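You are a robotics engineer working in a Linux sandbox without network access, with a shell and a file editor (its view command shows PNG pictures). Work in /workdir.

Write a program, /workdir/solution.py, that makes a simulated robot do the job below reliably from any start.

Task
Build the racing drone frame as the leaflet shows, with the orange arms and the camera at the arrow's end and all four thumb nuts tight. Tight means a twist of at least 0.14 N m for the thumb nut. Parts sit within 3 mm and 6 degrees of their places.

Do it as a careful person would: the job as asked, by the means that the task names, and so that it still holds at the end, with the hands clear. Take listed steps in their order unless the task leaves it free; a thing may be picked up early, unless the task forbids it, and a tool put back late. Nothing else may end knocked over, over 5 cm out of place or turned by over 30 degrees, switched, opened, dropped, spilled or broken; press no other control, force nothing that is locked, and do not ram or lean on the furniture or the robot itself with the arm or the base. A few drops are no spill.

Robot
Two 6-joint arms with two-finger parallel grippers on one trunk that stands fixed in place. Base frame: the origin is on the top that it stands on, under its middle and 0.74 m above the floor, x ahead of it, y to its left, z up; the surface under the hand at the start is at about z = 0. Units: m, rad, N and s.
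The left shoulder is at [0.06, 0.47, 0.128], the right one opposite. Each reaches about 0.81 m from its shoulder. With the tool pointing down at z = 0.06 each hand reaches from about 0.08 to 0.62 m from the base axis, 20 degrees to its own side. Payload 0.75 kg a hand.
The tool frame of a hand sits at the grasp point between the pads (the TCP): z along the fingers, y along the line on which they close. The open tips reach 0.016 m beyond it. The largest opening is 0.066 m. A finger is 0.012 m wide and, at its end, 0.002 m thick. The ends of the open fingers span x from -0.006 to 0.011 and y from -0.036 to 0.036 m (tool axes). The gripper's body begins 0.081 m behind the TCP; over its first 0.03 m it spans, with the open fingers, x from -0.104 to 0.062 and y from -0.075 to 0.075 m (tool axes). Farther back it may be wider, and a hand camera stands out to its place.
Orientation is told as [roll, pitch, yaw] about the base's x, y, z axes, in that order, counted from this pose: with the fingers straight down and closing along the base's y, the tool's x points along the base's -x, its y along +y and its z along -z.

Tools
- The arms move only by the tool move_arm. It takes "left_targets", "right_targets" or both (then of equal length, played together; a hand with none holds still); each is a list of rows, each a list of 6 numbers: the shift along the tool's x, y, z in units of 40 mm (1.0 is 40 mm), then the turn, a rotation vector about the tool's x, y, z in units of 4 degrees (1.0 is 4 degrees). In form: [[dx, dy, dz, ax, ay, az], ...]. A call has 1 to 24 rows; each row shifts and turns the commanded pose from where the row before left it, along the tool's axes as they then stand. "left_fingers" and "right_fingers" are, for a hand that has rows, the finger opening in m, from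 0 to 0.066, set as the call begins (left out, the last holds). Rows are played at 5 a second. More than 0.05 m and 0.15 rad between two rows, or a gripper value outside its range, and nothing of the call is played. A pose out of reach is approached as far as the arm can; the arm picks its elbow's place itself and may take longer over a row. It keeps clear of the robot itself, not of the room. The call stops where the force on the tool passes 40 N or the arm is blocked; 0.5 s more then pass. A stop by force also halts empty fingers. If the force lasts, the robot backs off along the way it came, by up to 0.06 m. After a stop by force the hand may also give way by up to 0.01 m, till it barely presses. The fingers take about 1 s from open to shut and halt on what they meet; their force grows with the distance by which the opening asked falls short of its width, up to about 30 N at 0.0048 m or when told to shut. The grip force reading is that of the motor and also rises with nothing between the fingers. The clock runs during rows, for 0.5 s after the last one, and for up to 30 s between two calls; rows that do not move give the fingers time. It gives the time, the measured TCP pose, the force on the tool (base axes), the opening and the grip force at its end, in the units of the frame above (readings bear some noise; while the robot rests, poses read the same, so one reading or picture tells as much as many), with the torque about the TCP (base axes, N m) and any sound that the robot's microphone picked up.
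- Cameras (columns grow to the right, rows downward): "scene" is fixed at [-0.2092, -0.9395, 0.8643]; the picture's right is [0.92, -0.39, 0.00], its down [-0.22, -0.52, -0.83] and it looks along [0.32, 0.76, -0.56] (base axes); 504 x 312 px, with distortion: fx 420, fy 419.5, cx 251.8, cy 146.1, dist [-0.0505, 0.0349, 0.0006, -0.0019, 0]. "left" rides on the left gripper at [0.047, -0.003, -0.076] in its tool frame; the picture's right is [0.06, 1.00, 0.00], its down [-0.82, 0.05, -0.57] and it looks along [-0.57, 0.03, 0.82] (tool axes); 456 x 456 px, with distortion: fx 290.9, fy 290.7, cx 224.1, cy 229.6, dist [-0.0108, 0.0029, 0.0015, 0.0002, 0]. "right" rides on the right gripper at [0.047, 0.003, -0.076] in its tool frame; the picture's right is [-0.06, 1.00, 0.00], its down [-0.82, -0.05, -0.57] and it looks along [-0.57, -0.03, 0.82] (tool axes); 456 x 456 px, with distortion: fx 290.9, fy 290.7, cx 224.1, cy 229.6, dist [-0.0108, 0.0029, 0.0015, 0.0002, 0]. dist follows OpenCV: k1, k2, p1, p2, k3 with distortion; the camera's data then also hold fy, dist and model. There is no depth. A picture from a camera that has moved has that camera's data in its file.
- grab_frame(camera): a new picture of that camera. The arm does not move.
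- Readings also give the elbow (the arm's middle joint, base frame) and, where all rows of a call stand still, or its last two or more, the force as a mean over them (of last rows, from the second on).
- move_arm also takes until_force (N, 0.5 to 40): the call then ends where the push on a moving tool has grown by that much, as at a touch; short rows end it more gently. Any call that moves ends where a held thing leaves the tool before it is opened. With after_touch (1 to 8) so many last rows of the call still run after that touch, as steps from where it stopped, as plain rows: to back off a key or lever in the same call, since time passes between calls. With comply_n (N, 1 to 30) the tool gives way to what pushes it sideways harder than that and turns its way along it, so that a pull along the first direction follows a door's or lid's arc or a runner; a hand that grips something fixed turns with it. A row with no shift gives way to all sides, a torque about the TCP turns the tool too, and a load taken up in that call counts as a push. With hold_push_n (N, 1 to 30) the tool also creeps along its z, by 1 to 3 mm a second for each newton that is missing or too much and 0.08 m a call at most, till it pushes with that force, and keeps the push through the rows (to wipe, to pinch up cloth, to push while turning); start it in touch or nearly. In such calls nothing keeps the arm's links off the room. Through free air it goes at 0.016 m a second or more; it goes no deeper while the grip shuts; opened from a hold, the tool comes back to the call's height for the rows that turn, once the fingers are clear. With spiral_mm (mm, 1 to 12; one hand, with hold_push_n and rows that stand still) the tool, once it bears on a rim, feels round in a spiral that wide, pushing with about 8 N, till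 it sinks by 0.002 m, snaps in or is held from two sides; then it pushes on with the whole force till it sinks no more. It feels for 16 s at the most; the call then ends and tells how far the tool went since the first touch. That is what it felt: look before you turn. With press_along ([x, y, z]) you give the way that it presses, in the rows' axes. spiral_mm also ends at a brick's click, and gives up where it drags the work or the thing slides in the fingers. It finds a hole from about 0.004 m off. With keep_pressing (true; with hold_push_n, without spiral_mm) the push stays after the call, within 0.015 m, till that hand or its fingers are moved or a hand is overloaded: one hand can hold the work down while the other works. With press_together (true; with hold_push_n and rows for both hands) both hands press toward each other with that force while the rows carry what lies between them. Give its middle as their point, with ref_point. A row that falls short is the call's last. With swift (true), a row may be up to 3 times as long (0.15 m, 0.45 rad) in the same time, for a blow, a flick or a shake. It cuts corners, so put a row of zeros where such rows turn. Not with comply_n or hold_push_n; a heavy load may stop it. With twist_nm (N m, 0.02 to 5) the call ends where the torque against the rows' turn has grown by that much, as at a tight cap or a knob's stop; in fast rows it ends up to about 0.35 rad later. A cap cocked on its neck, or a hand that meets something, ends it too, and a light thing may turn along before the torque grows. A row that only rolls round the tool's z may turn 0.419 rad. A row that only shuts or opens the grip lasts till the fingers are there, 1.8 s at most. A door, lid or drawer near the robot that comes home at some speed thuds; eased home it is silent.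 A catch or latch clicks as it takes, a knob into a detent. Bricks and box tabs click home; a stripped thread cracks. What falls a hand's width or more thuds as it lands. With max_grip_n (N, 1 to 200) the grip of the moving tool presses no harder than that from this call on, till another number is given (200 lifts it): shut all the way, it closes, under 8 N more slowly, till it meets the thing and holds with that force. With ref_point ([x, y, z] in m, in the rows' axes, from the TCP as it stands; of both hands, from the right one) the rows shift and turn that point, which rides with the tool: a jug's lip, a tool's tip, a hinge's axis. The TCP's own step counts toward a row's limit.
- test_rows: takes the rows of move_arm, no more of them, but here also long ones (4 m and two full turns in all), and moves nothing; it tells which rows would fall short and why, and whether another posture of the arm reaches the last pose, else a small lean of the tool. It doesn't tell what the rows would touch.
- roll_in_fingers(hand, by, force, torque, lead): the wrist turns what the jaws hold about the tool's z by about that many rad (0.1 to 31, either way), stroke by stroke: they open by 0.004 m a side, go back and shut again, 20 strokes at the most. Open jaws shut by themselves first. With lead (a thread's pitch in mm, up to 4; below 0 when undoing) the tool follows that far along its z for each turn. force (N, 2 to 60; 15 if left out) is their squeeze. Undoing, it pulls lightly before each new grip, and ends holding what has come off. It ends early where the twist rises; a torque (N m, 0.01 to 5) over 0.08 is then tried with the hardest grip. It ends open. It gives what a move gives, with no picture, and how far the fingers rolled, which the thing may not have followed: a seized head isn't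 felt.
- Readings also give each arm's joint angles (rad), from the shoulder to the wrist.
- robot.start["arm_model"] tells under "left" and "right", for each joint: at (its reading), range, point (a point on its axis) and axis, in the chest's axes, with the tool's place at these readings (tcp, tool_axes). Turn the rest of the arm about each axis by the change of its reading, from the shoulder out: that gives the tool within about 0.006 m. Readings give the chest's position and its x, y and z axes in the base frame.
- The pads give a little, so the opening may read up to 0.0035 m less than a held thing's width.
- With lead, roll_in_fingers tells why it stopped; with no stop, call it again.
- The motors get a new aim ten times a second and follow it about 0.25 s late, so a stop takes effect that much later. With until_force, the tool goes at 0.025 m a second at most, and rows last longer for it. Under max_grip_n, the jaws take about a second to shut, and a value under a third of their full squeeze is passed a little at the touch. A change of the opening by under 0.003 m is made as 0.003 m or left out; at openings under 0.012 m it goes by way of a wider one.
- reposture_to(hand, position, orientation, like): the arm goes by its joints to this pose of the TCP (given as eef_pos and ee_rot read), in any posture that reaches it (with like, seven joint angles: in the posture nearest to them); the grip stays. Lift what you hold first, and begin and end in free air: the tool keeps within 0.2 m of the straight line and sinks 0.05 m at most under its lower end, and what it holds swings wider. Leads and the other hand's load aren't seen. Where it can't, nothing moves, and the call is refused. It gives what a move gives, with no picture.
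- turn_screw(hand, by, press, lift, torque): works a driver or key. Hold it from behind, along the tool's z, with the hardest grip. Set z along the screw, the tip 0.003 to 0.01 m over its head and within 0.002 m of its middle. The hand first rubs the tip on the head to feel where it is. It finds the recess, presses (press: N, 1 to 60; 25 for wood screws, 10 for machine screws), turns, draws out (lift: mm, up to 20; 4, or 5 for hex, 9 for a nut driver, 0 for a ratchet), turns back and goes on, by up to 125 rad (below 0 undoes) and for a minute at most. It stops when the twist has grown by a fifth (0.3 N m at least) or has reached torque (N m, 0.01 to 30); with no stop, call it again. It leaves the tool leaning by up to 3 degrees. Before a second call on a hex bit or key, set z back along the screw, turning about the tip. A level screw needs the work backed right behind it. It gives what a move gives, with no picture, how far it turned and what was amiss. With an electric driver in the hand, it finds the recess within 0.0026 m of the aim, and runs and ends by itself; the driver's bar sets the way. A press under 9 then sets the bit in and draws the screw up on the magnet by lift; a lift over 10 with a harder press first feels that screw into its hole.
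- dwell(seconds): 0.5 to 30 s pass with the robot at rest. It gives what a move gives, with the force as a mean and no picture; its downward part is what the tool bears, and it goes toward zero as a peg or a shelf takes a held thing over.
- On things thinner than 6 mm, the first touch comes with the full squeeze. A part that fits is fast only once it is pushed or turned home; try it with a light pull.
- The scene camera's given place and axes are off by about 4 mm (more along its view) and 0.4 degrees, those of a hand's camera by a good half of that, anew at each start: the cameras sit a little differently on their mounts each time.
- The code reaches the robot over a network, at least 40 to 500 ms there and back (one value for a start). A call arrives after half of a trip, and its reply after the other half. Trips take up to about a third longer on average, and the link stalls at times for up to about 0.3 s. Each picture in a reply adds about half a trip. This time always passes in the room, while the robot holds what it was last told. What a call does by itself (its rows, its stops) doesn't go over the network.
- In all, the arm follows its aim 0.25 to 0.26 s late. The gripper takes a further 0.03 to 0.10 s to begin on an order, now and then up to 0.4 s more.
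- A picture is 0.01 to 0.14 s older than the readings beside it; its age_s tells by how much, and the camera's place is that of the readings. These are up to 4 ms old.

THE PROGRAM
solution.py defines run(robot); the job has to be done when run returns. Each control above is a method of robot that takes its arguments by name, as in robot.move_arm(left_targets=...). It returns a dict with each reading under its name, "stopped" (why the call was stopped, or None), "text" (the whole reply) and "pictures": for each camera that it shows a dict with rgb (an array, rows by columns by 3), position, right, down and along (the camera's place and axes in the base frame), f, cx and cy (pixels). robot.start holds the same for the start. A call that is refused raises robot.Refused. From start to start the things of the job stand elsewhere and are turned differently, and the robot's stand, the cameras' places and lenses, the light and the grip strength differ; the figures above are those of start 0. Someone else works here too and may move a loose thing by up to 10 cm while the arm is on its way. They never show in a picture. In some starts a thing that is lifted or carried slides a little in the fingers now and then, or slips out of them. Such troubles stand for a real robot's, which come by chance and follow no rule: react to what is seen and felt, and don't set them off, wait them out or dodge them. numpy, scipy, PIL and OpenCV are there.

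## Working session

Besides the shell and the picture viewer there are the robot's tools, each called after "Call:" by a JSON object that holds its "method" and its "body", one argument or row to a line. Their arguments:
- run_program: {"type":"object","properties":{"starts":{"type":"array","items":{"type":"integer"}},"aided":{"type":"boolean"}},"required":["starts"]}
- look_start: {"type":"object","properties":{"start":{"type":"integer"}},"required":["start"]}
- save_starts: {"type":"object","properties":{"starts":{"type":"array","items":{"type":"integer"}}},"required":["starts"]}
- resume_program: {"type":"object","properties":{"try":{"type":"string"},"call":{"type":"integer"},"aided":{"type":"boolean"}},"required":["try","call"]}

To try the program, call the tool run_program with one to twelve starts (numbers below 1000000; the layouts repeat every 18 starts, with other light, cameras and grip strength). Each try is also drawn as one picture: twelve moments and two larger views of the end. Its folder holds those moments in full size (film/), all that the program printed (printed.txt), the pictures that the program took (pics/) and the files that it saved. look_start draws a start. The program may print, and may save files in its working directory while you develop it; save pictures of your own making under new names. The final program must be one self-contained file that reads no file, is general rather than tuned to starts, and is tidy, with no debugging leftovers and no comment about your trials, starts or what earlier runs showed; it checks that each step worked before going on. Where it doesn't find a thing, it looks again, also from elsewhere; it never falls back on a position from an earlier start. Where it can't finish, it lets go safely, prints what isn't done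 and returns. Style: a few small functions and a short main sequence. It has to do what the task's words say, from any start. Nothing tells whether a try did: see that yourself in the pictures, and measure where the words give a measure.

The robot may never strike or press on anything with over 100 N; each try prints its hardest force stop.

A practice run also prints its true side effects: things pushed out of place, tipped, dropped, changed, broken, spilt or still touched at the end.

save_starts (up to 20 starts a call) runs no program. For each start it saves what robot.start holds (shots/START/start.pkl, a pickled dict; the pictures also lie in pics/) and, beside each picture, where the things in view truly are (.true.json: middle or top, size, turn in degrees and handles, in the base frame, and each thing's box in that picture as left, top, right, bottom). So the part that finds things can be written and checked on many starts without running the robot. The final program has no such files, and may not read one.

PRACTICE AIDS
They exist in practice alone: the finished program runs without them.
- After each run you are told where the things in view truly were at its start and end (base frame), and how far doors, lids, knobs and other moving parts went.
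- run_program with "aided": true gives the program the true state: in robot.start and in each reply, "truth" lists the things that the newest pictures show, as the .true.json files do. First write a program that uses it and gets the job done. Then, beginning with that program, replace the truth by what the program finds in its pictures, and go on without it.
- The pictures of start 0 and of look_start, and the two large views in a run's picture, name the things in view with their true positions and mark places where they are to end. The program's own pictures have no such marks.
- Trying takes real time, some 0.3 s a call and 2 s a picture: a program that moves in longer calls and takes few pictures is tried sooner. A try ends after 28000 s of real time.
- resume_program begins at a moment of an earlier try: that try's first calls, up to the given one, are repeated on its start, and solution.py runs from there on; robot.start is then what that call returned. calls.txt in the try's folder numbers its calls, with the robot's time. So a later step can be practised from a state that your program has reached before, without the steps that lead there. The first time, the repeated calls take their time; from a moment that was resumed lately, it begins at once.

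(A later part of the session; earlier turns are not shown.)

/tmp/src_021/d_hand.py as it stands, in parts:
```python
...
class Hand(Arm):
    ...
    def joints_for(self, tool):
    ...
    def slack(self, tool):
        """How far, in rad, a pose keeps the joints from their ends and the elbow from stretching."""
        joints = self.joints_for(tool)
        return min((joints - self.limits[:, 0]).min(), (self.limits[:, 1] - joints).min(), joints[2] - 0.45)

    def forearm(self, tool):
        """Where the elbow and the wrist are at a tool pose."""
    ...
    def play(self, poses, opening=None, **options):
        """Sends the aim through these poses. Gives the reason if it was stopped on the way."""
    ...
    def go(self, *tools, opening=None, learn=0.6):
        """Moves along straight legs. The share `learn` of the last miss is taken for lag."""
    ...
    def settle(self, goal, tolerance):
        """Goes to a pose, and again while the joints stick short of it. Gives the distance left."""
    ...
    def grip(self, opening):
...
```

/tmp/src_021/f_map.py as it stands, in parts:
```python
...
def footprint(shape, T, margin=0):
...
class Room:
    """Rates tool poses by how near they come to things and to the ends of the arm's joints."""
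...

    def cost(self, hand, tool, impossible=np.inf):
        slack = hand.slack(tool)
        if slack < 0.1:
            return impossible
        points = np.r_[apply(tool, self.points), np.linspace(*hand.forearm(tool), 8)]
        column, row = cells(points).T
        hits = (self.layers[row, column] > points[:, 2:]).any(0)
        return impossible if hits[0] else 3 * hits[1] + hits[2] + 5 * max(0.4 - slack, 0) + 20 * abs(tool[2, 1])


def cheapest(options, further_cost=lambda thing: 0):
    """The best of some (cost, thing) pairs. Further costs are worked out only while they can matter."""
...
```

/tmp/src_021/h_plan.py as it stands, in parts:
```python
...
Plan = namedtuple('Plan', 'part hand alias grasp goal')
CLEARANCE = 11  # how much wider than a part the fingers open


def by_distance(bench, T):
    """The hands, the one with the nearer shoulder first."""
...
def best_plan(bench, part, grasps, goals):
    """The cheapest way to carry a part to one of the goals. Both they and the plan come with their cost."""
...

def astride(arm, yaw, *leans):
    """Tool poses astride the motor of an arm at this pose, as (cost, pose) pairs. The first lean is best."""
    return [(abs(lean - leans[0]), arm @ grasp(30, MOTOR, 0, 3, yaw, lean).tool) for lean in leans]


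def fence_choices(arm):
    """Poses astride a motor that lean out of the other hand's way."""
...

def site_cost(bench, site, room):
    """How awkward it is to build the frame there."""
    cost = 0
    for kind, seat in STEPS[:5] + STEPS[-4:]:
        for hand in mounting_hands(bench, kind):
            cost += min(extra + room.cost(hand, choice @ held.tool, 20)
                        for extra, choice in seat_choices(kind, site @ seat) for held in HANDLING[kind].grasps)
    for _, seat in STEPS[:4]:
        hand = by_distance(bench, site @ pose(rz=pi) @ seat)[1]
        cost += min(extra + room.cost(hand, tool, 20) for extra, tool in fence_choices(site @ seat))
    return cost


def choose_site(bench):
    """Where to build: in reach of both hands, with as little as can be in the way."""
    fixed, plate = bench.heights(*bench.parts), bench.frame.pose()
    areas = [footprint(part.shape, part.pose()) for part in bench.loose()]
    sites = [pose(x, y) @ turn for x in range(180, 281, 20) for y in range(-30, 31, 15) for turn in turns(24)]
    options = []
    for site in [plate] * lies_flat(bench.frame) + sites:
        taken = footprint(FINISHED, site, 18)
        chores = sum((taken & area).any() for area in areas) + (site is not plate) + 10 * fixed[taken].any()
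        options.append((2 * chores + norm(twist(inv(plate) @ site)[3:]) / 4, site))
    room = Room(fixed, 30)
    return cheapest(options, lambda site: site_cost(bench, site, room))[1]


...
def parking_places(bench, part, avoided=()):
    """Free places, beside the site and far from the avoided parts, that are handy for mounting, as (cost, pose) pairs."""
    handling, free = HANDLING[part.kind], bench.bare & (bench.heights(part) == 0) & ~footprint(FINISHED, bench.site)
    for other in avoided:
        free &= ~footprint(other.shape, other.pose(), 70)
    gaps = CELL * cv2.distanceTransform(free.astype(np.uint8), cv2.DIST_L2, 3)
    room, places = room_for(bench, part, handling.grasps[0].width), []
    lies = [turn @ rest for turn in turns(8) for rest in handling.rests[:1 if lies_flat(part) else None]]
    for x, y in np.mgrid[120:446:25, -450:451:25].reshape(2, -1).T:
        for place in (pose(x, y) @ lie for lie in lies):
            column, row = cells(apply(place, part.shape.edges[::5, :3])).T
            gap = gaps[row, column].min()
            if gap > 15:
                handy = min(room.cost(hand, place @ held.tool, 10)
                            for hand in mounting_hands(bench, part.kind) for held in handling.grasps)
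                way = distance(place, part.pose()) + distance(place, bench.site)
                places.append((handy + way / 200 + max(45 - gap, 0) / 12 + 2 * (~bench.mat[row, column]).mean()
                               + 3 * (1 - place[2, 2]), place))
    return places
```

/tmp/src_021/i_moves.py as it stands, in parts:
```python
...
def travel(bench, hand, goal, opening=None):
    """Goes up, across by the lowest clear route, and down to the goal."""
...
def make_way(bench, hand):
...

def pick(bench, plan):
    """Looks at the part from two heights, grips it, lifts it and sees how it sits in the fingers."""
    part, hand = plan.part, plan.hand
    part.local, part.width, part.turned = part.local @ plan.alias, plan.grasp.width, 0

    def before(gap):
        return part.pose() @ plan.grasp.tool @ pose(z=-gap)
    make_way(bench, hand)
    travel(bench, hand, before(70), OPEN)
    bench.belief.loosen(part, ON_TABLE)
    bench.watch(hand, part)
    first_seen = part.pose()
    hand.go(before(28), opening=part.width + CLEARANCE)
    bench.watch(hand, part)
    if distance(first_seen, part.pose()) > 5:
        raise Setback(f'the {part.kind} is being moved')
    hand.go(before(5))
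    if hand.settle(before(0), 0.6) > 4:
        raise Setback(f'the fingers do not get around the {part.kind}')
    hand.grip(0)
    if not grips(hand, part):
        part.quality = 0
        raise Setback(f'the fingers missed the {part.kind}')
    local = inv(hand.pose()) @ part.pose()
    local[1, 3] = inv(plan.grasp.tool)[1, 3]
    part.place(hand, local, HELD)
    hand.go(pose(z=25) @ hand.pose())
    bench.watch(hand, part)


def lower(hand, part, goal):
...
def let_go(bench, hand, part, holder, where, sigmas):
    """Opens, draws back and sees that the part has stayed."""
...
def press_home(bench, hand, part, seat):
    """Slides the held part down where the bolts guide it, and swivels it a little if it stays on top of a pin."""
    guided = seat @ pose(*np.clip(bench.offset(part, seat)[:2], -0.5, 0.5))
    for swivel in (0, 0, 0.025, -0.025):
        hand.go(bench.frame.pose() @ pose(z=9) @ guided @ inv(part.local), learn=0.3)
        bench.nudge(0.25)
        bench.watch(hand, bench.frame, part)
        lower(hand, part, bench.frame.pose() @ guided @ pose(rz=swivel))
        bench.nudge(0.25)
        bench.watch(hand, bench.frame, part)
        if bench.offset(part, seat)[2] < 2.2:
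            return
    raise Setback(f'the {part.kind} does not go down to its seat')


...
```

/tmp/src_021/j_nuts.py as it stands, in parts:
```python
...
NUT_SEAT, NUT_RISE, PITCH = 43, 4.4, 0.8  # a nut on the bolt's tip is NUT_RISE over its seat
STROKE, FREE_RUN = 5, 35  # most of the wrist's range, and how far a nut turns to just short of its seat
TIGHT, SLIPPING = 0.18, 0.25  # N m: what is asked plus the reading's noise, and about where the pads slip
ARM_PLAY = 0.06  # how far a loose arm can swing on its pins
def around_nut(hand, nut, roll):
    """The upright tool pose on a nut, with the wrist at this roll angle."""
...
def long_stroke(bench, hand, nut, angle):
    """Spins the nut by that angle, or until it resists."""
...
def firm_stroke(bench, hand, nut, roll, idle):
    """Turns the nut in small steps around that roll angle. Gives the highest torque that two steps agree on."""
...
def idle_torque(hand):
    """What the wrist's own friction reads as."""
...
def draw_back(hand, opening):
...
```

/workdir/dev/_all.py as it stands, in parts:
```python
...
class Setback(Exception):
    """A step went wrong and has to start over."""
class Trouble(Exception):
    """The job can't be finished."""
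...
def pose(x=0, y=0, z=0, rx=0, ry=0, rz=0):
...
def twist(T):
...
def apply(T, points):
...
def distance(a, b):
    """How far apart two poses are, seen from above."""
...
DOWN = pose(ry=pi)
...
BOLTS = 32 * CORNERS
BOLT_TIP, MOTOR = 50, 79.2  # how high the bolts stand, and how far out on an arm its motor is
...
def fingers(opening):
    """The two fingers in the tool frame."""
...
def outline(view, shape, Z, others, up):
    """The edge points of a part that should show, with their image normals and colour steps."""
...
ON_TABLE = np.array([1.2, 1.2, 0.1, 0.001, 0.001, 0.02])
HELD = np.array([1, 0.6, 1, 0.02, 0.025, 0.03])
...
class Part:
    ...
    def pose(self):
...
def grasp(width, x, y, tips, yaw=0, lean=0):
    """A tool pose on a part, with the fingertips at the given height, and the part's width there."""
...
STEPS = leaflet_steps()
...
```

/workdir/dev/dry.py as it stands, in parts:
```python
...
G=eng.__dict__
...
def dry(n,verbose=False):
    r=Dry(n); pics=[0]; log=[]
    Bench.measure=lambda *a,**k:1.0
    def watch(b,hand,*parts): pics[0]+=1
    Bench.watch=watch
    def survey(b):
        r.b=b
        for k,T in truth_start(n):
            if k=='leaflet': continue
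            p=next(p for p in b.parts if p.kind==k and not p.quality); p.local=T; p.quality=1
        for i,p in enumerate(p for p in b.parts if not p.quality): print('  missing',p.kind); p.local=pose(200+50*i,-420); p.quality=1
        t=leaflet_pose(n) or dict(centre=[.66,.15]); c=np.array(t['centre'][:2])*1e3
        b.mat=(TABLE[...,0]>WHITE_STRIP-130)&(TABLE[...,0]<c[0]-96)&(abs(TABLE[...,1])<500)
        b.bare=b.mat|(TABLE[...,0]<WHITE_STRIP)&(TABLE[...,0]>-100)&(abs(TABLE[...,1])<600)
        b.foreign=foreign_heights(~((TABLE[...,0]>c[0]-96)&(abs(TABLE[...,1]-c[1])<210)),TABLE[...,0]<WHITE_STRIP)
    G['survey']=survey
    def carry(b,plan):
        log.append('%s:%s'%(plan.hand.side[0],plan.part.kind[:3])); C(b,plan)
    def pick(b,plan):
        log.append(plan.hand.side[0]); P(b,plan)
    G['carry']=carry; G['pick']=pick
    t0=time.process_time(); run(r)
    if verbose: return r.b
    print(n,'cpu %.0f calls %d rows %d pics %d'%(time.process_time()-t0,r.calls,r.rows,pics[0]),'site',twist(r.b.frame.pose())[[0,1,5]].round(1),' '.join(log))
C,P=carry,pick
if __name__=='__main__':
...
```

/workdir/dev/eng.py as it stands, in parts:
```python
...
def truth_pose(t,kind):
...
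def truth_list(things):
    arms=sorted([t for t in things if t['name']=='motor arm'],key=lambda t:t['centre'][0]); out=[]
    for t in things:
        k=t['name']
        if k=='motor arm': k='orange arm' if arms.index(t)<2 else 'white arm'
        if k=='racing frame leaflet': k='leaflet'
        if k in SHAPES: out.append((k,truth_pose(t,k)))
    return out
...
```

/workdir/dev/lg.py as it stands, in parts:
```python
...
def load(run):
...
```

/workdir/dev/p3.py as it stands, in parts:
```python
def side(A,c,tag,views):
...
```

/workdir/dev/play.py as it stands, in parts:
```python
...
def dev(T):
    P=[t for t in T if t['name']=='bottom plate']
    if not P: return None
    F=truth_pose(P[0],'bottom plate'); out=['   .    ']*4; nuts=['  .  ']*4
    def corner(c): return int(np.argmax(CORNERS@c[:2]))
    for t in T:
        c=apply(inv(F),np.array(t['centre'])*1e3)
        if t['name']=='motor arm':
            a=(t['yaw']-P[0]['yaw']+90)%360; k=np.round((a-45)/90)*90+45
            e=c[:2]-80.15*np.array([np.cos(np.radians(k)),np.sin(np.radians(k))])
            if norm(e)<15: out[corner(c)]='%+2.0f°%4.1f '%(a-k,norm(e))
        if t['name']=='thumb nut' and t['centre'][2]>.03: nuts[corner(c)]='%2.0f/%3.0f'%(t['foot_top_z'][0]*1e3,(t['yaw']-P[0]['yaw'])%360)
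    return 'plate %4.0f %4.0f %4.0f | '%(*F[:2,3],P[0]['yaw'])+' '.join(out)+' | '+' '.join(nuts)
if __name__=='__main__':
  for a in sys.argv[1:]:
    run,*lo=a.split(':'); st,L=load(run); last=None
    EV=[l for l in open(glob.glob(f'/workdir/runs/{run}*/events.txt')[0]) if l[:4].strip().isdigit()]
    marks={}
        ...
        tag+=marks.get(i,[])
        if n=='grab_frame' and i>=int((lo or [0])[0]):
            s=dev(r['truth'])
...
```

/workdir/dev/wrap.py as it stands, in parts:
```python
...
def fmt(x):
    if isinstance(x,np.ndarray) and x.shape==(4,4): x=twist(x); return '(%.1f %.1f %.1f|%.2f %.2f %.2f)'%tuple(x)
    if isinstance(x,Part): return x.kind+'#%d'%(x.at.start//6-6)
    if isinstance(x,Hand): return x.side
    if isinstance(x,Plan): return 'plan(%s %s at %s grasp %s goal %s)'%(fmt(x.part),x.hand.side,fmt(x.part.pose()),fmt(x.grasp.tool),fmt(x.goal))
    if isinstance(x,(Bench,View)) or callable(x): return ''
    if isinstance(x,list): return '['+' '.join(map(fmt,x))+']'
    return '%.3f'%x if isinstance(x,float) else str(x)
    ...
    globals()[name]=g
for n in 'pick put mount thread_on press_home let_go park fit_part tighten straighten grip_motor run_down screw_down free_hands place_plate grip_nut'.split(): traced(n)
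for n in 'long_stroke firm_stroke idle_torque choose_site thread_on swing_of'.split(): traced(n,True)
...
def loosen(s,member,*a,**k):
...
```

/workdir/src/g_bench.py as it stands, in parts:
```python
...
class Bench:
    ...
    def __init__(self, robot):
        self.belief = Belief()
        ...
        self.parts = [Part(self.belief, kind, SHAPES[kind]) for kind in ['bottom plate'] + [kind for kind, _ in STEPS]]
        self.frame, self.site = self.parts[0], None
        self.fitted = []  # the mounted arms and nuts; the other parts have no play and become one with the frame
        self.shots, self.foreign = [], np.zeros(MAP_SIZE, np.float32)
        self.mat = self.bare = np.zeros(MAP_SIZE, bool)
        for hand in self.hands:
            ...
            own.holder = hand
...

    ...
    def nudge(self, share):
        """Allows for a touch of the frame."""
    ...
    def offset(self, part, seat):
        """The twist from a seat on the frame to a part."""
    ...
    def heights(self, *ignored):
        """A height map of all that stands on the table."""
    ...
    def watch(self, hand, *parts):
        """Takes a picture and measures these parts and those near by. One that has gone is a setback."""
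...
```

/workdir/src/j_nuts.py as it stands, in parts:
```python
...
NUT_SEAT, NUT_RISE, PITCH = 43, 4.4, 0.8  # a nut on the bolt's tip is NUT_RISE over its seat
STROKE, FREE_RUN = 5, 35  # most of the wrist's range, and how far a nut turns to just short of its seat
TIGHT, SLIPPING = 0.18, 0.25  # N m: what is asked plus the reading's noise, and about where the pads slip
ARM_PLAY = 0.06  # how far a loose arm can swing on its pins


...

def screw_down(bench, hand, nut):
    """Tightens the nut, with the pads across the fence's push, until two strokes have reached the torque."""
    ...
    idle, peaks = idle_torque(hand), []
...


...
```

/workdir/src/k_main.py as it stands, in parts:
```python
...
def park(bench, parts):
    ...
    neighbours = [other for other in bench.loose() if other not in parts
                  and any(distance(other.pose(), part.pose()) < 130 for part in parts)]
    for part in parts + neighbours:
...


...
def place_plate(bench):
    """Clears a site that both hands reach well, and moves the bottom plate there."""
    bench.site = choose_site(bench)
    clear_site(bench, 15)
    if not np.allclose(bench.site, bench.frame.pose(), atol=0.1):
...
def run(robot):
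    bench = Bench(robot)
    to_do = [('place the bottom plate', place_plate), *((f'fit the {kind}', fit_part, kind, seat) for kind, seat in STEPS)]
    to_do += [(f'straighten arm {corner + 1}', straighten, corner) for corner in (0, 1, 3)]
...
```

View /workdir/dev/m.png

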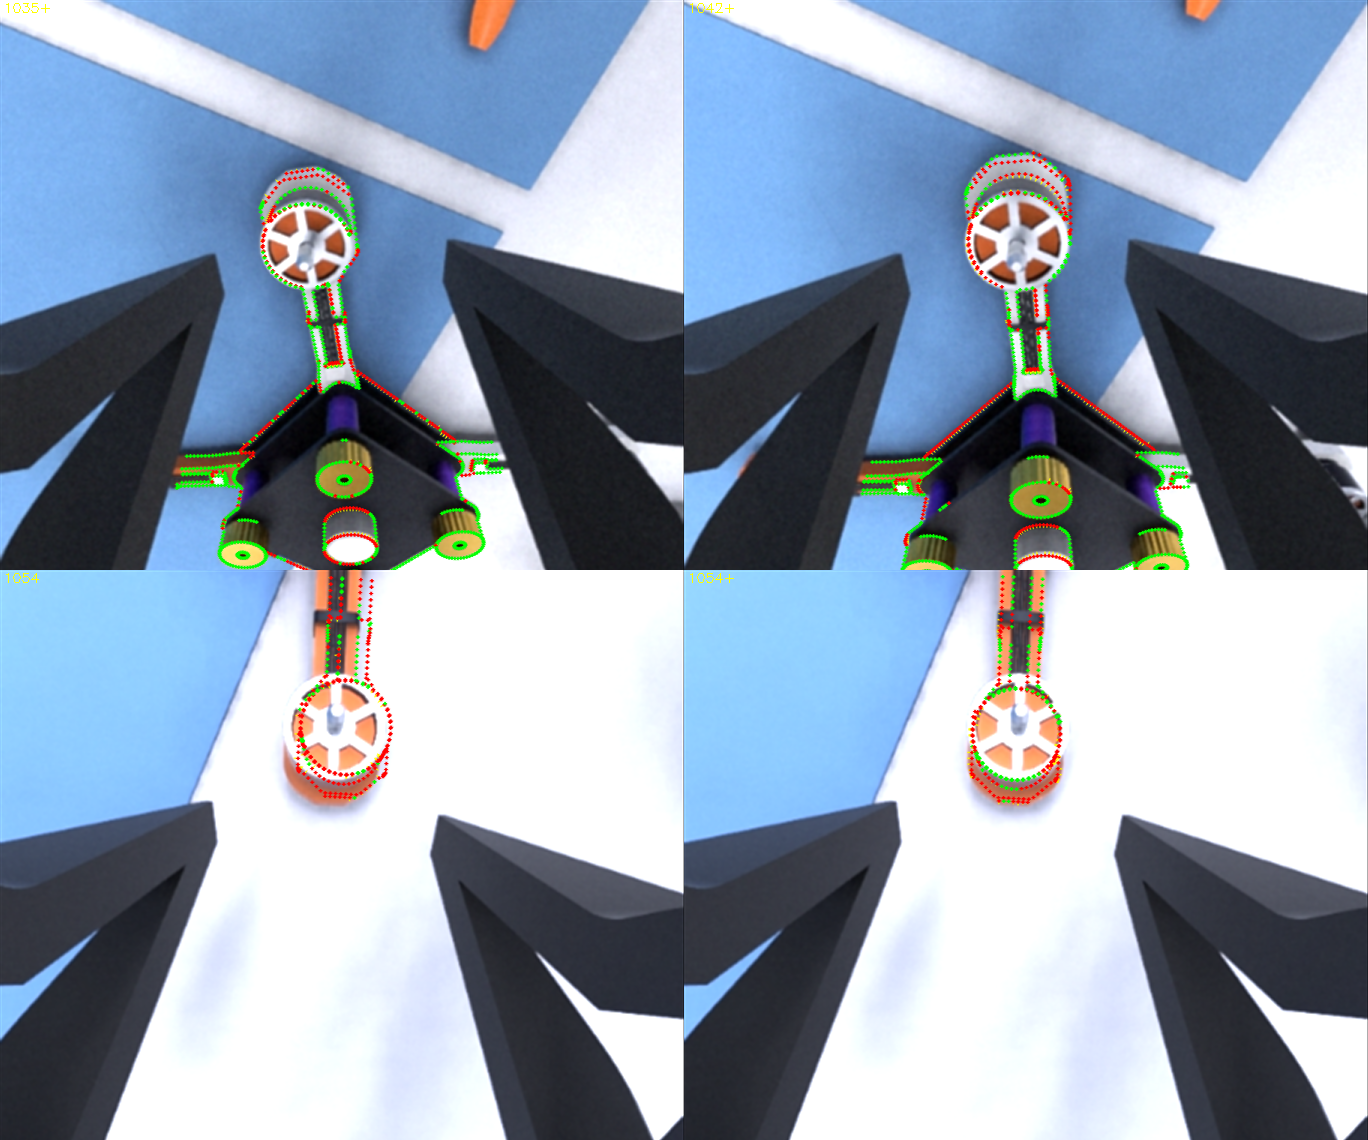

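```bash
cd /workdir/dev; export OMP_NUM_THREADS=1 OPENBLAS_NUM_THREADS=1; cat play.py; cat > aw.py <<'E'
# true arm swings (deg) and offsets of all parts at the starts of the late steps: aw.py RUN...
from eng import *
import re
def swings(L):
    cur={}; out={}
    for i,(n,k,r) in enumerate(L):
        if n=='grab_frame':
            T=r.get('truth',[]); ref=[t for t in T if t['name'] in('bottom plate',)]
            if ref:
                F=truth_pose(ref[0],'bottom plate')
                for t in T:
                    if t['name']=='motor arm':
                        A=inv(F)@truth_pose(t,'orange arm')
                        if norm(A[:2,3])<55:
                            c=int(np.argmin(norm(BOLTS-A[:2,3],axis=1))); cur[c]=round(float(np.degrees(twist(inv(STEPS[c][1])@A)[5])))
        out[i+1]=dict(cur)
    return out
if __name__=='__main__':
  for run in sys.argv[1:]:
    st,L=load(run); E=open(glob.glob(f'/workdir/runs/{run}*/events.txt')[0]).read().split('\n'); S=swings(L); o=[]; last=None
    for l in E+['%d > tighten end'%len(L)]:
        m=re.match(r'\s*(\d+) > (straighten|tighten)\s+(\w*)',l)
        if m and m.group(2,3)!=last: last=m.group(2,3); o.append('%s %s%s'%(list(S[int(m[1])].get(c) for c in range(4)),m[2][0],m[3]))
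    print(run,' '.join(o).replace(', ',','))
E
python aw.py 021_start{119,120,114,115,111,110}; cat /tmp/rp0.txt /tmp/rp1.txt
```

```text
from eng import *
def dev(T):
    P=[t for t in T if t['name']=='bottom plate']
    if not P: return None
    F=truth_pose(P[0],'bottom plate'); out=['   .    ']*4; nuts=['  .  ']*4
    def corner(c): return int(np.argmax(CORNERS@c[:2]))
    for t in T:
        c=apply(inv(F),np.array(t['centre'])*1e3)
        if t['name']=='motor arm':
            a=(t['yaw']-P[0]['yaw']+90)%360; k=np.round((a-45)/90)*90+45
            e=c[:2]-80.15*np.array([np.cos(np.radians(k)),np.sin(np.radians(k))])
            if norm(e)<15: out[corner(c)]='%+2.0f°%4.1f '%(a-k,norm(e))
        if t['name']=='thumb nut' and t['centre'][2]>.03: nuts[corner(c)]='%2.0f/%3.0f'%(t['foot_top_z'][0]*1e3,(t['yaw']-P[0]['yaw'])%360)
    return 'plate %4.0f %4.0f %4.0f | '%(*F[:2,3],P[0]['yaw'])+' '.join(out)+' | '+' '.join(nuts)
if __name__=='__main__':
  for a in sys.argv[1:]:
    run,*lo=a.split(':'); st,L=load(run); last=None
    EV=[l for l in open(glob.glob(f'/workdir/runs/{run}*/events.txt')[0]) if l[:4].strip().isdigit()]
    marks={}
    for l in EV:
        w=l.split()
        if w[1]=='>' and w[2] in('tighten','straddle','screw_down','run_down','fit_part'): marks.setdefault(int(w[0]),[]).append(' '.join(w[2:4]))
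    tag=[]
    for i,(n,k,r) in enumerate(L):
        tag+=marks.get(i,[])
        if n=='grab_frame' and i>=int((lo or [0])[0]):
            s=dev(r['truth'])
            if s and (s!=last or tag) and '°' in s: print('%4d'%(i+1),s,*tag[-3:]); tag=[]; last=s
021_start119 [4,4,4,4] s0 [-1,4,4,4] s1 [-1,0,3,4] s3 [-1,0,3,1] t0 [-1,0,4,4] s2 [-1,0,1,4] t2 [-1,-1,1,3] t1 [0,0,1,4] t3 [-1,0,1,3] tend
021_start120 [4,4,3,3] s0 [0,4,3,3] s1 [0,-1,3,3] s3 [0,-1,3,0] t0 [0,-1,4,-1] s2 [0,-1,0,-1] t2 [0,-1,0,0] t1 [0,-1,0,0] t3 [0,-1,0,-1] tend
021_start114 [3,3,3,2] s0 [0,3,3,2] s1 [0,-1,3,2] s3 [0,-1,3,0] t0 [1,0,4,0] s2 [1,0,2,0] t2 [0,-1,2,0] t1 [1,0,2,0] t3 [0,-1,2,0] tend
021_start115 [4,4,4,4] s0 [0,4,4,4] s1 [0,0,4,4] s3 [0,0,4,-1] t0 [0,0,3,0] s2 [0,0,0,0] t2 [0,-1,0,0] t1 [-1,-1,0,-1] tend
021_start111 [3,4,3,2] s0 [0,4,3,2] s1 [0,0,3,2] s3 [0,0,3,0] t0 [-1,-1,4,-1] s2 [-2,-2,1,-2] t2 [-2,-2,1,-2] tend
021_start110 [4,4,3,4] s0 [0,4,3,4] s1 [0,1,3,4] s3 [0,1,3,1] t0 [0,1,3,0] s2 [1,2,1,1] t2 [0,2,0,0] tend
979 979 1695
1101 1101 1837
1216 1216 2300
1018 1018 1682
1141 1141 2102
```

```bash
cd /workdir/dev; export OMP_NUM_THREADS=1 OPENBLAS_NUM_THREADS=1; python play.py 021_start119:830 | head -22; awk '$1>=835 && $1<=935' ../runs/021_start119/events.txt | grep -v "see\|grip_nut" | sed 's/  */ /g' | tr '\n' ';'
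```

```text
 836 plate  249    1   87 | -1° 1.5  +0° 0.8  +3° 3.4  +4° 2.8  | 43/343 43/  1 43/250 43/294 fit_part thumb fit_part thumb run_down thumb
 847 plate  249    1   87 | -1° 1.5  +0° 0.8  +3° 3.4  +1° 1.5  | 43/343 43/  2 43/250 43/294
 851 plate  249    1   87 | -1° 1.5  +0° 0.8  +3° 3.4  +1° 1.5  | 43/343 43/  2 43/250 43/294 tighten 0
 868 plate  250    2   87 | -1° 1.5  +0° 0.4  +2° 2.0  +1° 1.5  | 43/342 43/  1 43/250 43/293 screw_down left
 884 plate  251    1   86 | -2° 1.8  -1° 0.7  +3° 2.5  +3° 2.2  | 43/291 43/  1 43/249 43/293
 897 plate  251    1   85 | +0° 1.0  +0° 1.1  +4° 3.8  +4° 3.1  | 43/240 43/  2 43/250 43/294
 910 plate  252    1   85 | -1° 1.0  +0° 1.2  +4° 3.0  +4° 3.1  | 42/189 43/  1 43/250 43/294
 924 plate  252    2   85 | -1° 2.4  +0° 0.6  +4° 3.0  +4° 3.8  | 42/144 43/  1 43/250 43/294
 934 plate  252    1   85 | -1° 1.0  +0° 1.2  +4° 2.5  +4° 3.1  | 42/137 43/  1 43/250 43/294
 945 plate  252    3   84 | -1° 2.1  +0° 0.7  +2° 1.2  +3° 2.6  | 42/137 43/  1 43/250 43/293
 955 plate  252    3   83 | -1° 1.8  +0° 0.5  +1° 1.2  +4° 4.2  | 42/137 43/  2 43/250 43/294
 958 plate  252    3   83 | -1° 1.8  +0° 0.5  +1° 1.2  +4° 4.2  | 42/137 43/  2 43/250 43/294 tighten 2
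 976 plate  252    2   83 | -1° 1.3  -1° 0.5  +1° 1.7  +3° 2.1  | 42/137 43/  1 43/249 43/293 screw_down right
 989 plate  252    2   83 | -1° 1.3  -1° 0.5  +1° 1.4  +3° 2.1  | 42/137 43/  1 43/198 43/293
1004 plate  252    2   83 | -1° 1.3  +0° 0.6  +1° 1.1  +3° 2.8  | 42/137 43/  1 42/146 43/293
1018 plate  252    2   83 | -1° 1.3  -1° 0.5  +1° 1.1  +3° 2.8  | 42/137 43/  1 42/ 95 43/293
1030 plate  252    2   83 | -1° 1.3  -1° 0.5  +1° 1.1  +3° 2.8  | 42/137 43/  1 42/ 60 43/293
1040 plate  252    2   83 | -1° 1.3  -1° 0.5  +1° 1.7  +3° 2.1  | 42/137 43/  1 42/ 53 43/293
1044 plate  252    2   83 | -1° 1.3  -1° 0.5  +1° 1.7  +3° 2.1  | 42/137 43/  1 42/ 53 43/293 tighten 1
1065 plate  252    2   82 | +0° 1.5  +0° 0.6  +1° 2.1  +4° 3.8  | 42/137 43/  2 42/ 54 43/294 screw_down right
1079 plate  253    2   82 | +0° 1.9  +0° 0.4  +1° 1.3  +4° 4.4  | 42/137 43/310 42/ 54 43/294
1093 plate  252    0   82 | -1° 1.3  +0° 0.9  +1° 1.3  +4° 2.9  | 42/137 42/257 42/ 54 43/294
 836 SURPRISE bottom plate#0; 836 < swing_of 1 = 0.022; 836 > straighten 3; 836 > grip_motor left 3 0 ; 840 SURPRISE bottom plate#0; 843 settle 2 0.815; 847 < swing_of 3 = 0.013; 847 > tighten 0 True; 847 > grip_motor right 2 0.060 ; 853 settle 1 1.216; 854 > screw_down left thumb nut#14; 865 < idle_torque = 0.019; 868 SURPRISE bottom plate#0; 873 settle 4 0.610; 881 < firm_stroke left thumb nut#14 1.277 0.019 = 0.073; 886 settle 2 1.039; 894 < firm_stroke left thumb nut#14 1.277 0.019 = 0.062; 899 settle 2 0.371; 907 < firm_stroke left thumb nut#14 1.277 0.019 = 0.050; 913 settle 3 0.786; 921 < firm_stroke left thumb nut#14 1.277 0.019 = 0.269; 926 settle 2 0.855; 929 < firm_stroke left thumb nut#14 1.277 0.019 = 0.330; 934 > straighten 2; 934 > grip_motor right 2 0 ;
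```

```bash
cd /workdir; python - <<'E'
def edit(p,*pairs):
    s=open(p).read()
    for a,b in pairs:
        assert s.count(a)==1,(p,a,s.count(a)); s=s.replace(a,b)
    open(p,'w').write(s)
edit('src/d_hand.py',('''        """How far, in rad, a pose keeps the joints from their ends and the elbow from stretching."""
        joints = self.joints_for(tool)
        return min((joints - self.limits[:, 0]).min(), (self.limits[:, 1] - joints).min(), joints[2] - 0.45)
''','''        """How far, in rad, a pose keeps the joints from their ends, and the elbow and wrist from stretching."""
        joints = self.joints_for(tool)
        return min(*(joints - self.limits[:, 0]), *(self.limits[:, 1] - joints), joints[2] - 0.45, joints[4] - 0.1)
'''))
edit('src/g_bench.py',("        self.frame, self.site = self.parts[0], None\n","        self.frame = self.parts[0]\n        self.home = self.site = None  # where the frame is meant to be built, and where it is growing\n"),
 ("become one with the frame\n","become one with the frame\n        self.tight = []  # the corners whose nuts are tight\n"))
s=open('src/h_plan.py').read()
a=s.index('def astride('); b=s.index('def site_cost(')
s=s[:a]+'''def motor_grips(yaws, leans):
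    """Tool poses on an arm that are astride its motor, as (cost, pose) pairs. The first yaw and lean are best."""
    return [(abs(yaw - yaws[0]) + abs(lean - leans[0]), grasp(27, MOTOR, 0, 12, yaw, lean).tool)
            for yaw in yaws for lean in leans]


UPRIGHT_ON_MOTOR = motor_grips((pi, pi - 0.4, pi + 0.4), (0, 0.3, -0.3))


'''+s[b:]
s=s.replace('''        hand = by_distance(bench, site @ pose(rz=pi) @ seat)[1]
        cost += min(extra + room.cost(hand, tool, 20) for extra, tool in fence_choices(site @ seat))
    return cost
''','''        cost += min(extra + room.cost(hand, site @ seat @ tool, 20) for extra, tool in UPRIGHT_ON_MOTOR for hand in bench.hands)
    return cost
''')
s=s.replace("for x in range(180, 281, 20)","for x in range(200, 281, 20)")
s=s.replace("free &= ~footprint(other.shape, other.pose(), 70)","free &= ~footprint(other.shape, other.pose(), NEARBY)")
s=s.replace("CLEARANCE = 11  # how much wider than a part the fingers open\n","CLEARANCE = 11  # how much wider than a part the fingers open\nNEARBY = 110  # things this near a part may be in the gripper's way\n")
open('src/h_plan.py','w').write(s)

edit('src/i_moves.py',('''def pick(bench, plan):
    """Looks at the part from two heights, grips it, lifts it and sees how it sits in the fingers."""
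''','''def take_hold(bench, plan):
    """Looks at the part from two heights and grips it."""
'''),('''        raise Setback(f'the fingers missed the {part.kind}')
    local =''','''        raise Setback(f'the fingers missed the {part.kind}')


def pick(bench, plan):
    """Lifts a part and sees how it sits in the fingers."""
    part, hand = plan.part, plan.hand
    take_hold(bench, plan)
    local ='''),
('''        if bench.offset(part, seat)[2] < 2.2:''','''        if bench.offset(part, seat)[2] < (2.2 if part.kind.endswith('arm') else 4):'''))

s=open('src/j_nuts.py').read()
s=s.replace("STROKE, FREE_RUN = 5, 35 ","STROKE, FREE_RUN = 5.3, 36.6 ").replace("ARM_PLAY = 0.06  # how far a loose arm can swing on its pins\n","""ARM_PLAY = 0.07  # how far a loose arm can swing on its pins
SWEEP = 135  # the radius that a turning gripper needs
Hold = namedtuple('Hold', 'corner hand other motor tool')
""")
a=s.index('def screw_down(')
s=s[:a]+'''def slide_home(bench):
    """Turning the nuts walks the frame over the table. This slides it back by the top plate's knob."""
    frame = bench.frame
    walked = twist(inv(bench.home) @ frame.pose())
    if norm(walked[:2]) < 12 and abs(walked[5]) < 0.14:
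        return
    knob = [grasp(22, 0, 0, 46, k * pi / 2) for k in range(4)]
    plan = best_plan(bench, frame, knob, [(0, frame.pose())])[1]
    if plan:
        take_hold(bench, plan)
        plan.hand.go(bench.home @ inv(frame.pose()) @ plan.hand.pose())
        let_go(bench, plan.hand, frame, None, bench.home, 2 * ON_TABLE)


def screw_down(bench, hand, nut, motor):
    """Tightens the nut until two strokes have reached the torque. The pads bear the push from the held motor."""
    x, y = (nut.pose() - motor)[:2, 3]
    across = (hand.joints_for(pose(*nut.pose()[:3, 3], rz=np.arctan2(y, x)) @ DOWN)[5] + pi / 2) % pi - pi / 2
    travel(bench, hand, pose(z=35) @ around_nut(hand, nut, across - 1.3), nut.width + CLEARANCE)
    idle, peaks = idle_torque(hand), []
    while sum(peak > TIGHT for peak in peaks) < 2:
        if len(peaks) > 20:
            raise Setback('the thumb nut does not get tight')
        if len(peaks) > 4 and peaks[-1] < 0.06:
            long_stroke(bench, hand, nut, STROKE)
        peaks.append(firm_stroke(bench, hand, nut, across, idle))


def swing_of(bench, corner):
    """How far an arm is turned from the middle of its play."""
    return bench.offset(bench.fitted[corner], STEPS[corner][1])[5]


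def grip_motor(bench, hand, corner, swing, tool):
    """Closes a hand on an arm's motor where it would be at that swing of the arm."""
    tool, frame = STEPS[corner][1] @ pose(y=9 * swing, rz=swing) @ tool, bench.frame
    make_way(bench, hand)
    travel(bench, hand, frame.pose() @ tool @ pose(z=-65), 50)
    bench.watch(hand, bench.fitted[corner])
    hand.go(frame.pose() @ tool @ pose(z=-8))
    if hand.settle(frame.pose() @ tool, 0.8) > 5:
        raise Setback('the fingers do not get around the motor')
    hand.grip(0)


def straighten(bench, corner):
    """Swings a loose arm into the middle of its play."""
    arm = bench.fitted[corner]
    room = Room(bench.heights(arm), 50)
    hand, tool = cheapest((extra + room.cost(hand, arm.pose() @ tool, 20) + rank, (hand, tool))
                          for rank, hand in enumerate(by_distance(bench, arm.pose() @ pose(MOTOR)))
                          for extra, tool in UPRIGHT_ON_MOTOR)[1]
    for _ in range(3):
        if abs(swing_of(bench, corner)) > 0.02:
            grip_motor(bench, hand, corner, -0.005, tool)
            draw_back(hand, 50)
            bench.nudge(1)
            bench.watch(hand, bench.frame, arm)


def holds(bench, corner, motor):
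    """The ways in which one hand can turn a nut while the other leans away from it on a motor, with their cost."""
    nut, arm = bench.fitted[4 + corner], bench.fitted[motor]
    x, y = -(pose(-MOTOR) @ inv(arm.pose()) @ nut.pose())[:2, 3]
    room = Room(bench.heights(arm, nut), 50)
    for hand, other in bench.hands, bench.hands[::-1]:
        turning = 10 * max(0.4 - hand.slack(around_nut(hand, nut, 0)), 0) + distance(nut.pose(), pose(*hand.shoulder)) / 100
        for extra, tool in motor_grips(np.arctan2(y, x) + (0, 0.4, -0.4), (0.5, 0.65, 0.8, 0.35)):
            points = room.outline(other, arm.pose() @ tool)
            gap = norm(points[points[:, 2] > 120, :2] - nut.pose()[:2, 3], axis=1).min()
            cost = extra + turning + room.cost(other, arm.pose() @ tool, 20) + max(SWEEP + 15 - gap, 0) / 5
            yield cost, Hold(corner, hand, other, motor, tool)


def tighten(bench, hold, swing):
    """Tightens a nut while the other hand keeps the frame from turning."""
    nut = bench.fitted[4 + hold.corner]
    grip_motor(bench, hold.other, hold.motor, swing, hold.tool)
    screw_down(bench, hold.hand, nut, bench.fitted[hold.motor].pose() @ pose(MOTOR))
    draw_back(hold.hand, nut.width + CLEARANCE)
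    draw_back(hold.other, 50)
    bench.nudge(1)
    bench.belief.loosen(nut, HELD * (0, 0, 2, 0, 0, 0))
    bench.watch(hold.hand, bench.frame, nut)
    if nut.local[2, 3] > NUT_SEAT + 3:
        raise Trouble('a thumb nut jams above its seat')
    bench.tight.append(hold.corner)


def tighten_first(bench):
    """The first nut clamps all arms but the opposite one. So they are set straight, and that one is held at its stop."""
    hold = cheapest(option for corner in range(4) for option in holds(bench, corner, corner ^ 2))[1]
    for corner in {0, 1, 2, 3} - {hold.motor}:
        straighten(bench, corner)
    tighten(bench, hold, ARM_PLAY)


def tighten_next(bench):
    """Tightens a further nut, holding the frame by an arm that is clamped."""
    loose = [bench.tight[0] ^ 2] if len(bench.tight) == 1 else []
    for corner in loose:
        straighten(bench, corner)
    hold = cheapest(option for corner in range(4) for motor in range(4)
                    if corner not in bench.tight and motor not in (corner, *loose)
                    for option in holds(bench, corner, motor))[1]
    tighten(bench, hold, swing_of(bench, hold.motor))
'''
open('src/j_nuts.py','w').write(s)

edit('src/f_map.py',('''    def cost(self, hand, tool, impossible=np.inf):''','''    def outline(self, hand, tool):
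        """Points on the gripper, its load and the forearm."""
        return np.r_[apply(tool, self.points), np.linspace(*hand.forearm(tool), 8)]

    def cost(self, hand, tool, impossible=np.inf):'''),
("        points = np.r_[apply(tool, self.points), np.linspace(*hand.forearm(tool), 8)]\n","        points = self.outline(hand, tool)\n"))

s=open('src/k_main.py').read()
a=s.index("    to_do = [('place"); b=s.index("    try:\n        survey")
s=s[:a]+'''    to_do = [('place the bottom plate', place_plate)]
    for kind, seat in STEPS:
        to_do += [(f'fit the {kind}', fit_part, kind, seat)] + [('slide the frame back', slide_home)] * (kind == 'thumb nut')
    to_do += [('tighten the first nut', tighten_first)] + [('tighten the next nut', tighten_next)] * 3
'''+s[b:]
s=s.replace("    bench.site = choose_site(bench)\n","    bench.home = bench.site = choose_site(bench)\n").replace("part.pose()) < 130 for part in parts)]","part.pose()) < NEARBY for part in parts)]")
open('src/k_main.py','w').write(s)
edit('dev/wrap.py',("straighten grip_motor run_down","straighten grip_motor slide_home run_down"),
 ("    if isinstance(x,(Bench,View))","    if isinstance(x,Hold): return 'c%d %s motor %d lean %.2f yaw %.2f'%(x.corner,x.hand.side,x.motor,np.arccos(-x.tool[2,2]),np.arctan2(-x.tool[0,1],x.tool[1,1]))\n    if isinstance(x,(Bench,View))"))
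edit('dev/dry.py',("    G['carry']=carry; G['pick']=pick\n","""    def tighten(b,hold,swing):
        c=min(c for c,h in holds(b,hold.corner,hold.motor)); log.append('|c%d%s m%d %.2f/%.1f'%(hold.corner,hold.hand.side[0],hold.motor,np.arccos(-hold.tool[2,2]),c)); TI(b,hold,swing)
    G['carry']=carry; G['pick']=pick; G['tighten']=tighten
"""),("C,P=carry,pick","C,P,TI=carry,pick,tighten"))
E
cat /tmp/rp0.txt /tmp/rp1.txt; cd dev; export OMP_NUM_THREADS=1 OPENBLAS_NUM_THREADS=1; (timeout 550 python dry.py 0 1 2 3 4 5 6 7 8 > d0.txt 2>&1 &  timeout 550 python dry.py 9 10 11 12 13 14 15 16 17 > d1.txt 2>&1; wait); cat d0.txt d1.txt | grep -v "The frame is\|missing" | sed 's/\] .* r |/] |/; s/\] .* l |/] |/'
```

```text
979 979 1695
1101 1101 1837
1117 1117 1951
1216 1216 2300
1018 1018 1682
1141 1141 2102
1180 1180 2177
0 cpu 18 calls 634 rows 2350 pics 199 site [220.   15.   -1.6] |c2l m0 0.65/4.6 |c3l m1 0.65/4.8 |c1r m3 0.65/4.9 |c0r m2 0.65/5.1
1 cpu 16 calls 644 rows 2283 pics 204 site [280.   15.    0.8] |c0l m2 0.50/4.8 |c2r m0 0.65/5.1 |c3l m2 0.80/6.2 |c1l m2 0.80/7.7
2 cpu 17 calls 634 rows 2360 pics 199 site [240.   15.    3.1] |c1l m3 0.65/4.6 |c0r m2 0.65/4.9 |c2l m0 0.65/4.9 |c3r m1 0.50/5.2
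3 cpu 16 calls 677 rows 2616 pics 214 site [220.   15.    3.1] |c1l m3 0.65/4.6 |c2l m0 0.65/4.8 |c0r m2 0.65/4.9 |c3r m1 0.65/5.1
4 cpu 15 calls 629 rows 2217 pics 199 site [260.   15.    1.8] |c0l m2 0.50/4.8 |c3r m1 0.65/4.9 |c1l m3 0.65/5.3 |c2r m0 0.65/5.4
5 cpu 10 calls 634 rows 2354 pics 199 site [220.  15.   0.] |c0l m2 0.65/4.8 |c1r m3 0.65/5.1 |c3l m1 0.65/6.0 |c2r m0 0.65/6.3
6 cpu 18 calls 653 rows 2473 pics 204 site [220.   15.   -1.6] |c2l m0 0.65/4.6 |c3l m1 0.65/4.8 |c1r m3 0.65/4.9 |c0r m2 0.65/5.1
7 cpu 15 calls 635 rows 2341 pics 199 site [240. -15.   0.] |c2r m0 0.65/4.6 |c3l m1 0.65/4.9 |c1r m3 0.65/4.9 |c0l m2 0.50/5.2
8 cpu 9 calls 637 rows 2350 pics 199 site [200.   0.   0.] |c3l m1 0.65/4.7 |c2r m0 0.65/4.7 |c0l m2 0.65/4.9 |c1r m3 0.65/4.9
9 cpu 14 calls 623 rows 2335 pics 194 site [220.   15.    3.1] |c1l m3 0.65/4.6 |c2l m0 0.65/4.8 |c0r m2 0.65/4.9 |c3r m1 0.65/5.1
10 cpu 23 calls 661 rows 2451 pics 209 site [200.   0.   0.] |c2r m0 0.65/4.7 |c3l m1 0.65/4.7 |c1r m3 0.65/4.9 |c0l m2 0.65/4.9
11 cpu 16 calls 621 rows 2291 pics 194 site [260.    0.    0.5] |c2r m0 0.65/4.8 |c0l m2 0.65/5.3 |c3l m1 0.65/5.6 |c1r m0 0.80/6.6
12 cpu 17 calls 662 rows 2425 pics 209 site [220.   15.   -1.6] |c2l m0 0.50/4.6 |c3l m1 0.65/4.8 |c1r m3 0.50/4.9 |c0r m2 0.65/5.1
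13 cpu 11 calls 650 rows 2435 pics 204 site [220.  15.   0.] |c3l m1 0.65/4.6 |c0l m2 0.65/4.8 |c1r m3 0.65/5.1 |c2r m0 0.50/5.9
14 cpu 11 calls 635 rows 2340 pics 199 site [220.   15.    1.6] |c0l m2 0.65/4.6 |c1l m3 0.65/4.8 |c3r m1 0.65/4.9 |c2r m0 0.65/5.1
15 cpu 14 calls 626 rows 2268 pics 194 site [260.   15.   -2.6] |c0r m2 0.65/4.9 |c2l m0 0.65/5.2 |c1l m3 0.65/5.7 |c3r m2 0.80/6.7
16 cpu 14 calls 645 rows 2400 pics 204 site [220.  15.   0.] |c3l m1 0.65/4.6 |c0l m2 0.65/4.8 |c2r m0 0.65/4.9 |c1r m3 0.65/5.1
17 cpu 13 calls 636 rows 2353 pics 199 site [220.  15.   0.] |c3l m1 0.65/4.6 |c0l m2 0.65/4.8 |c2r m0 0.65/4.9 |c1r m3 0.65/5.1
```

```bash
cd /workdir; ls; ls src dev; wc -l src/*; cat mk.sh; cat /tmp/rp0.txt | tail -5; ls runs | tail -12
```

```text
dev
mk.sh
pics
runs
shots
solution.py
src
src_v1
start0
dev:
_all.py
aw.py
base.py
c1.py
c2.py
cs.py
d0.txt
d1.txt
dd.py
dry.py
eng.py
eng0.py
ev.pkl
ev.py
fr.py
g1.py
g2.py
g3.py
g4.py
g5.py
g6.py
g_deck.pkl
g_orange.pkl
g_plate.pkl
g_top.pkl
jd.npy
kin.py
lay.py
layouts.py
lg.py
m.png
m2.png
m_0.png
m_4.png
m_5.png
m_bot.png
m_cam.png
m_deck.png
m_ora.png
m_orange.png
m_plate.png
m_small.png
m_spa.png
m_thu.png
m_top.png
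mk.py
mont.py
p1.py
p2.py
p3.py
p4.py
p5.py
play.py
q1.py
q2.py
q3.py
q4.py
rec.py
rep.pkl
rp.py
s1.py
s2.py
s3.py
s4.py
scenes0.png
scenes1.png
scenes2.png
sk.py
sn.py
sv.py
t1.py
t10.py
t11.py
t2.py
t3.py
t4.py
t5.py
t6.py
t7.py
t8.py
t9.py
tq.py
tracer.py
tt.py
v1.py
v2.py
v3.py
v4.py
v5.py
v6.py
v7.py
v8.py
wrap.py

src:
a_shapes.py
b_vision.py
c_filter.py
d_hand.py
e_steps.py
f_map.py
f_spot.py
g_bench.py
h_plan.py
i_moves.py
j_nuts.py
k_main.py
  221 src/a_shapes.py
  161 src/b_vision.py
  163 src/c_filter.py
   94 src/d_hand.py
   54 src/e_steps.py
   81 src/f_map.py
   73 src/f_spot.py
  185 src/g_bench.py
  105 src/h_plan.py
  164 src/i_moves.py
  191 src/j_nuts.py
  163 src/k_main.py
 1655 total
#!/bin/sh
cd /workdir; cat src/[a-z]_*.py $1 > solution.py; python -c "import ast;ast.parse(open('solution.py').read())"; wc -l solution.py
979 979 1695
1101 1101 1837
1117 1117 1951
467 467 657
020_start110
020_start114
020_start116
020_start118
021_start110
021_start111
021_start114
021_start115
021_start118
021_start119
021_start120
021_start121
```

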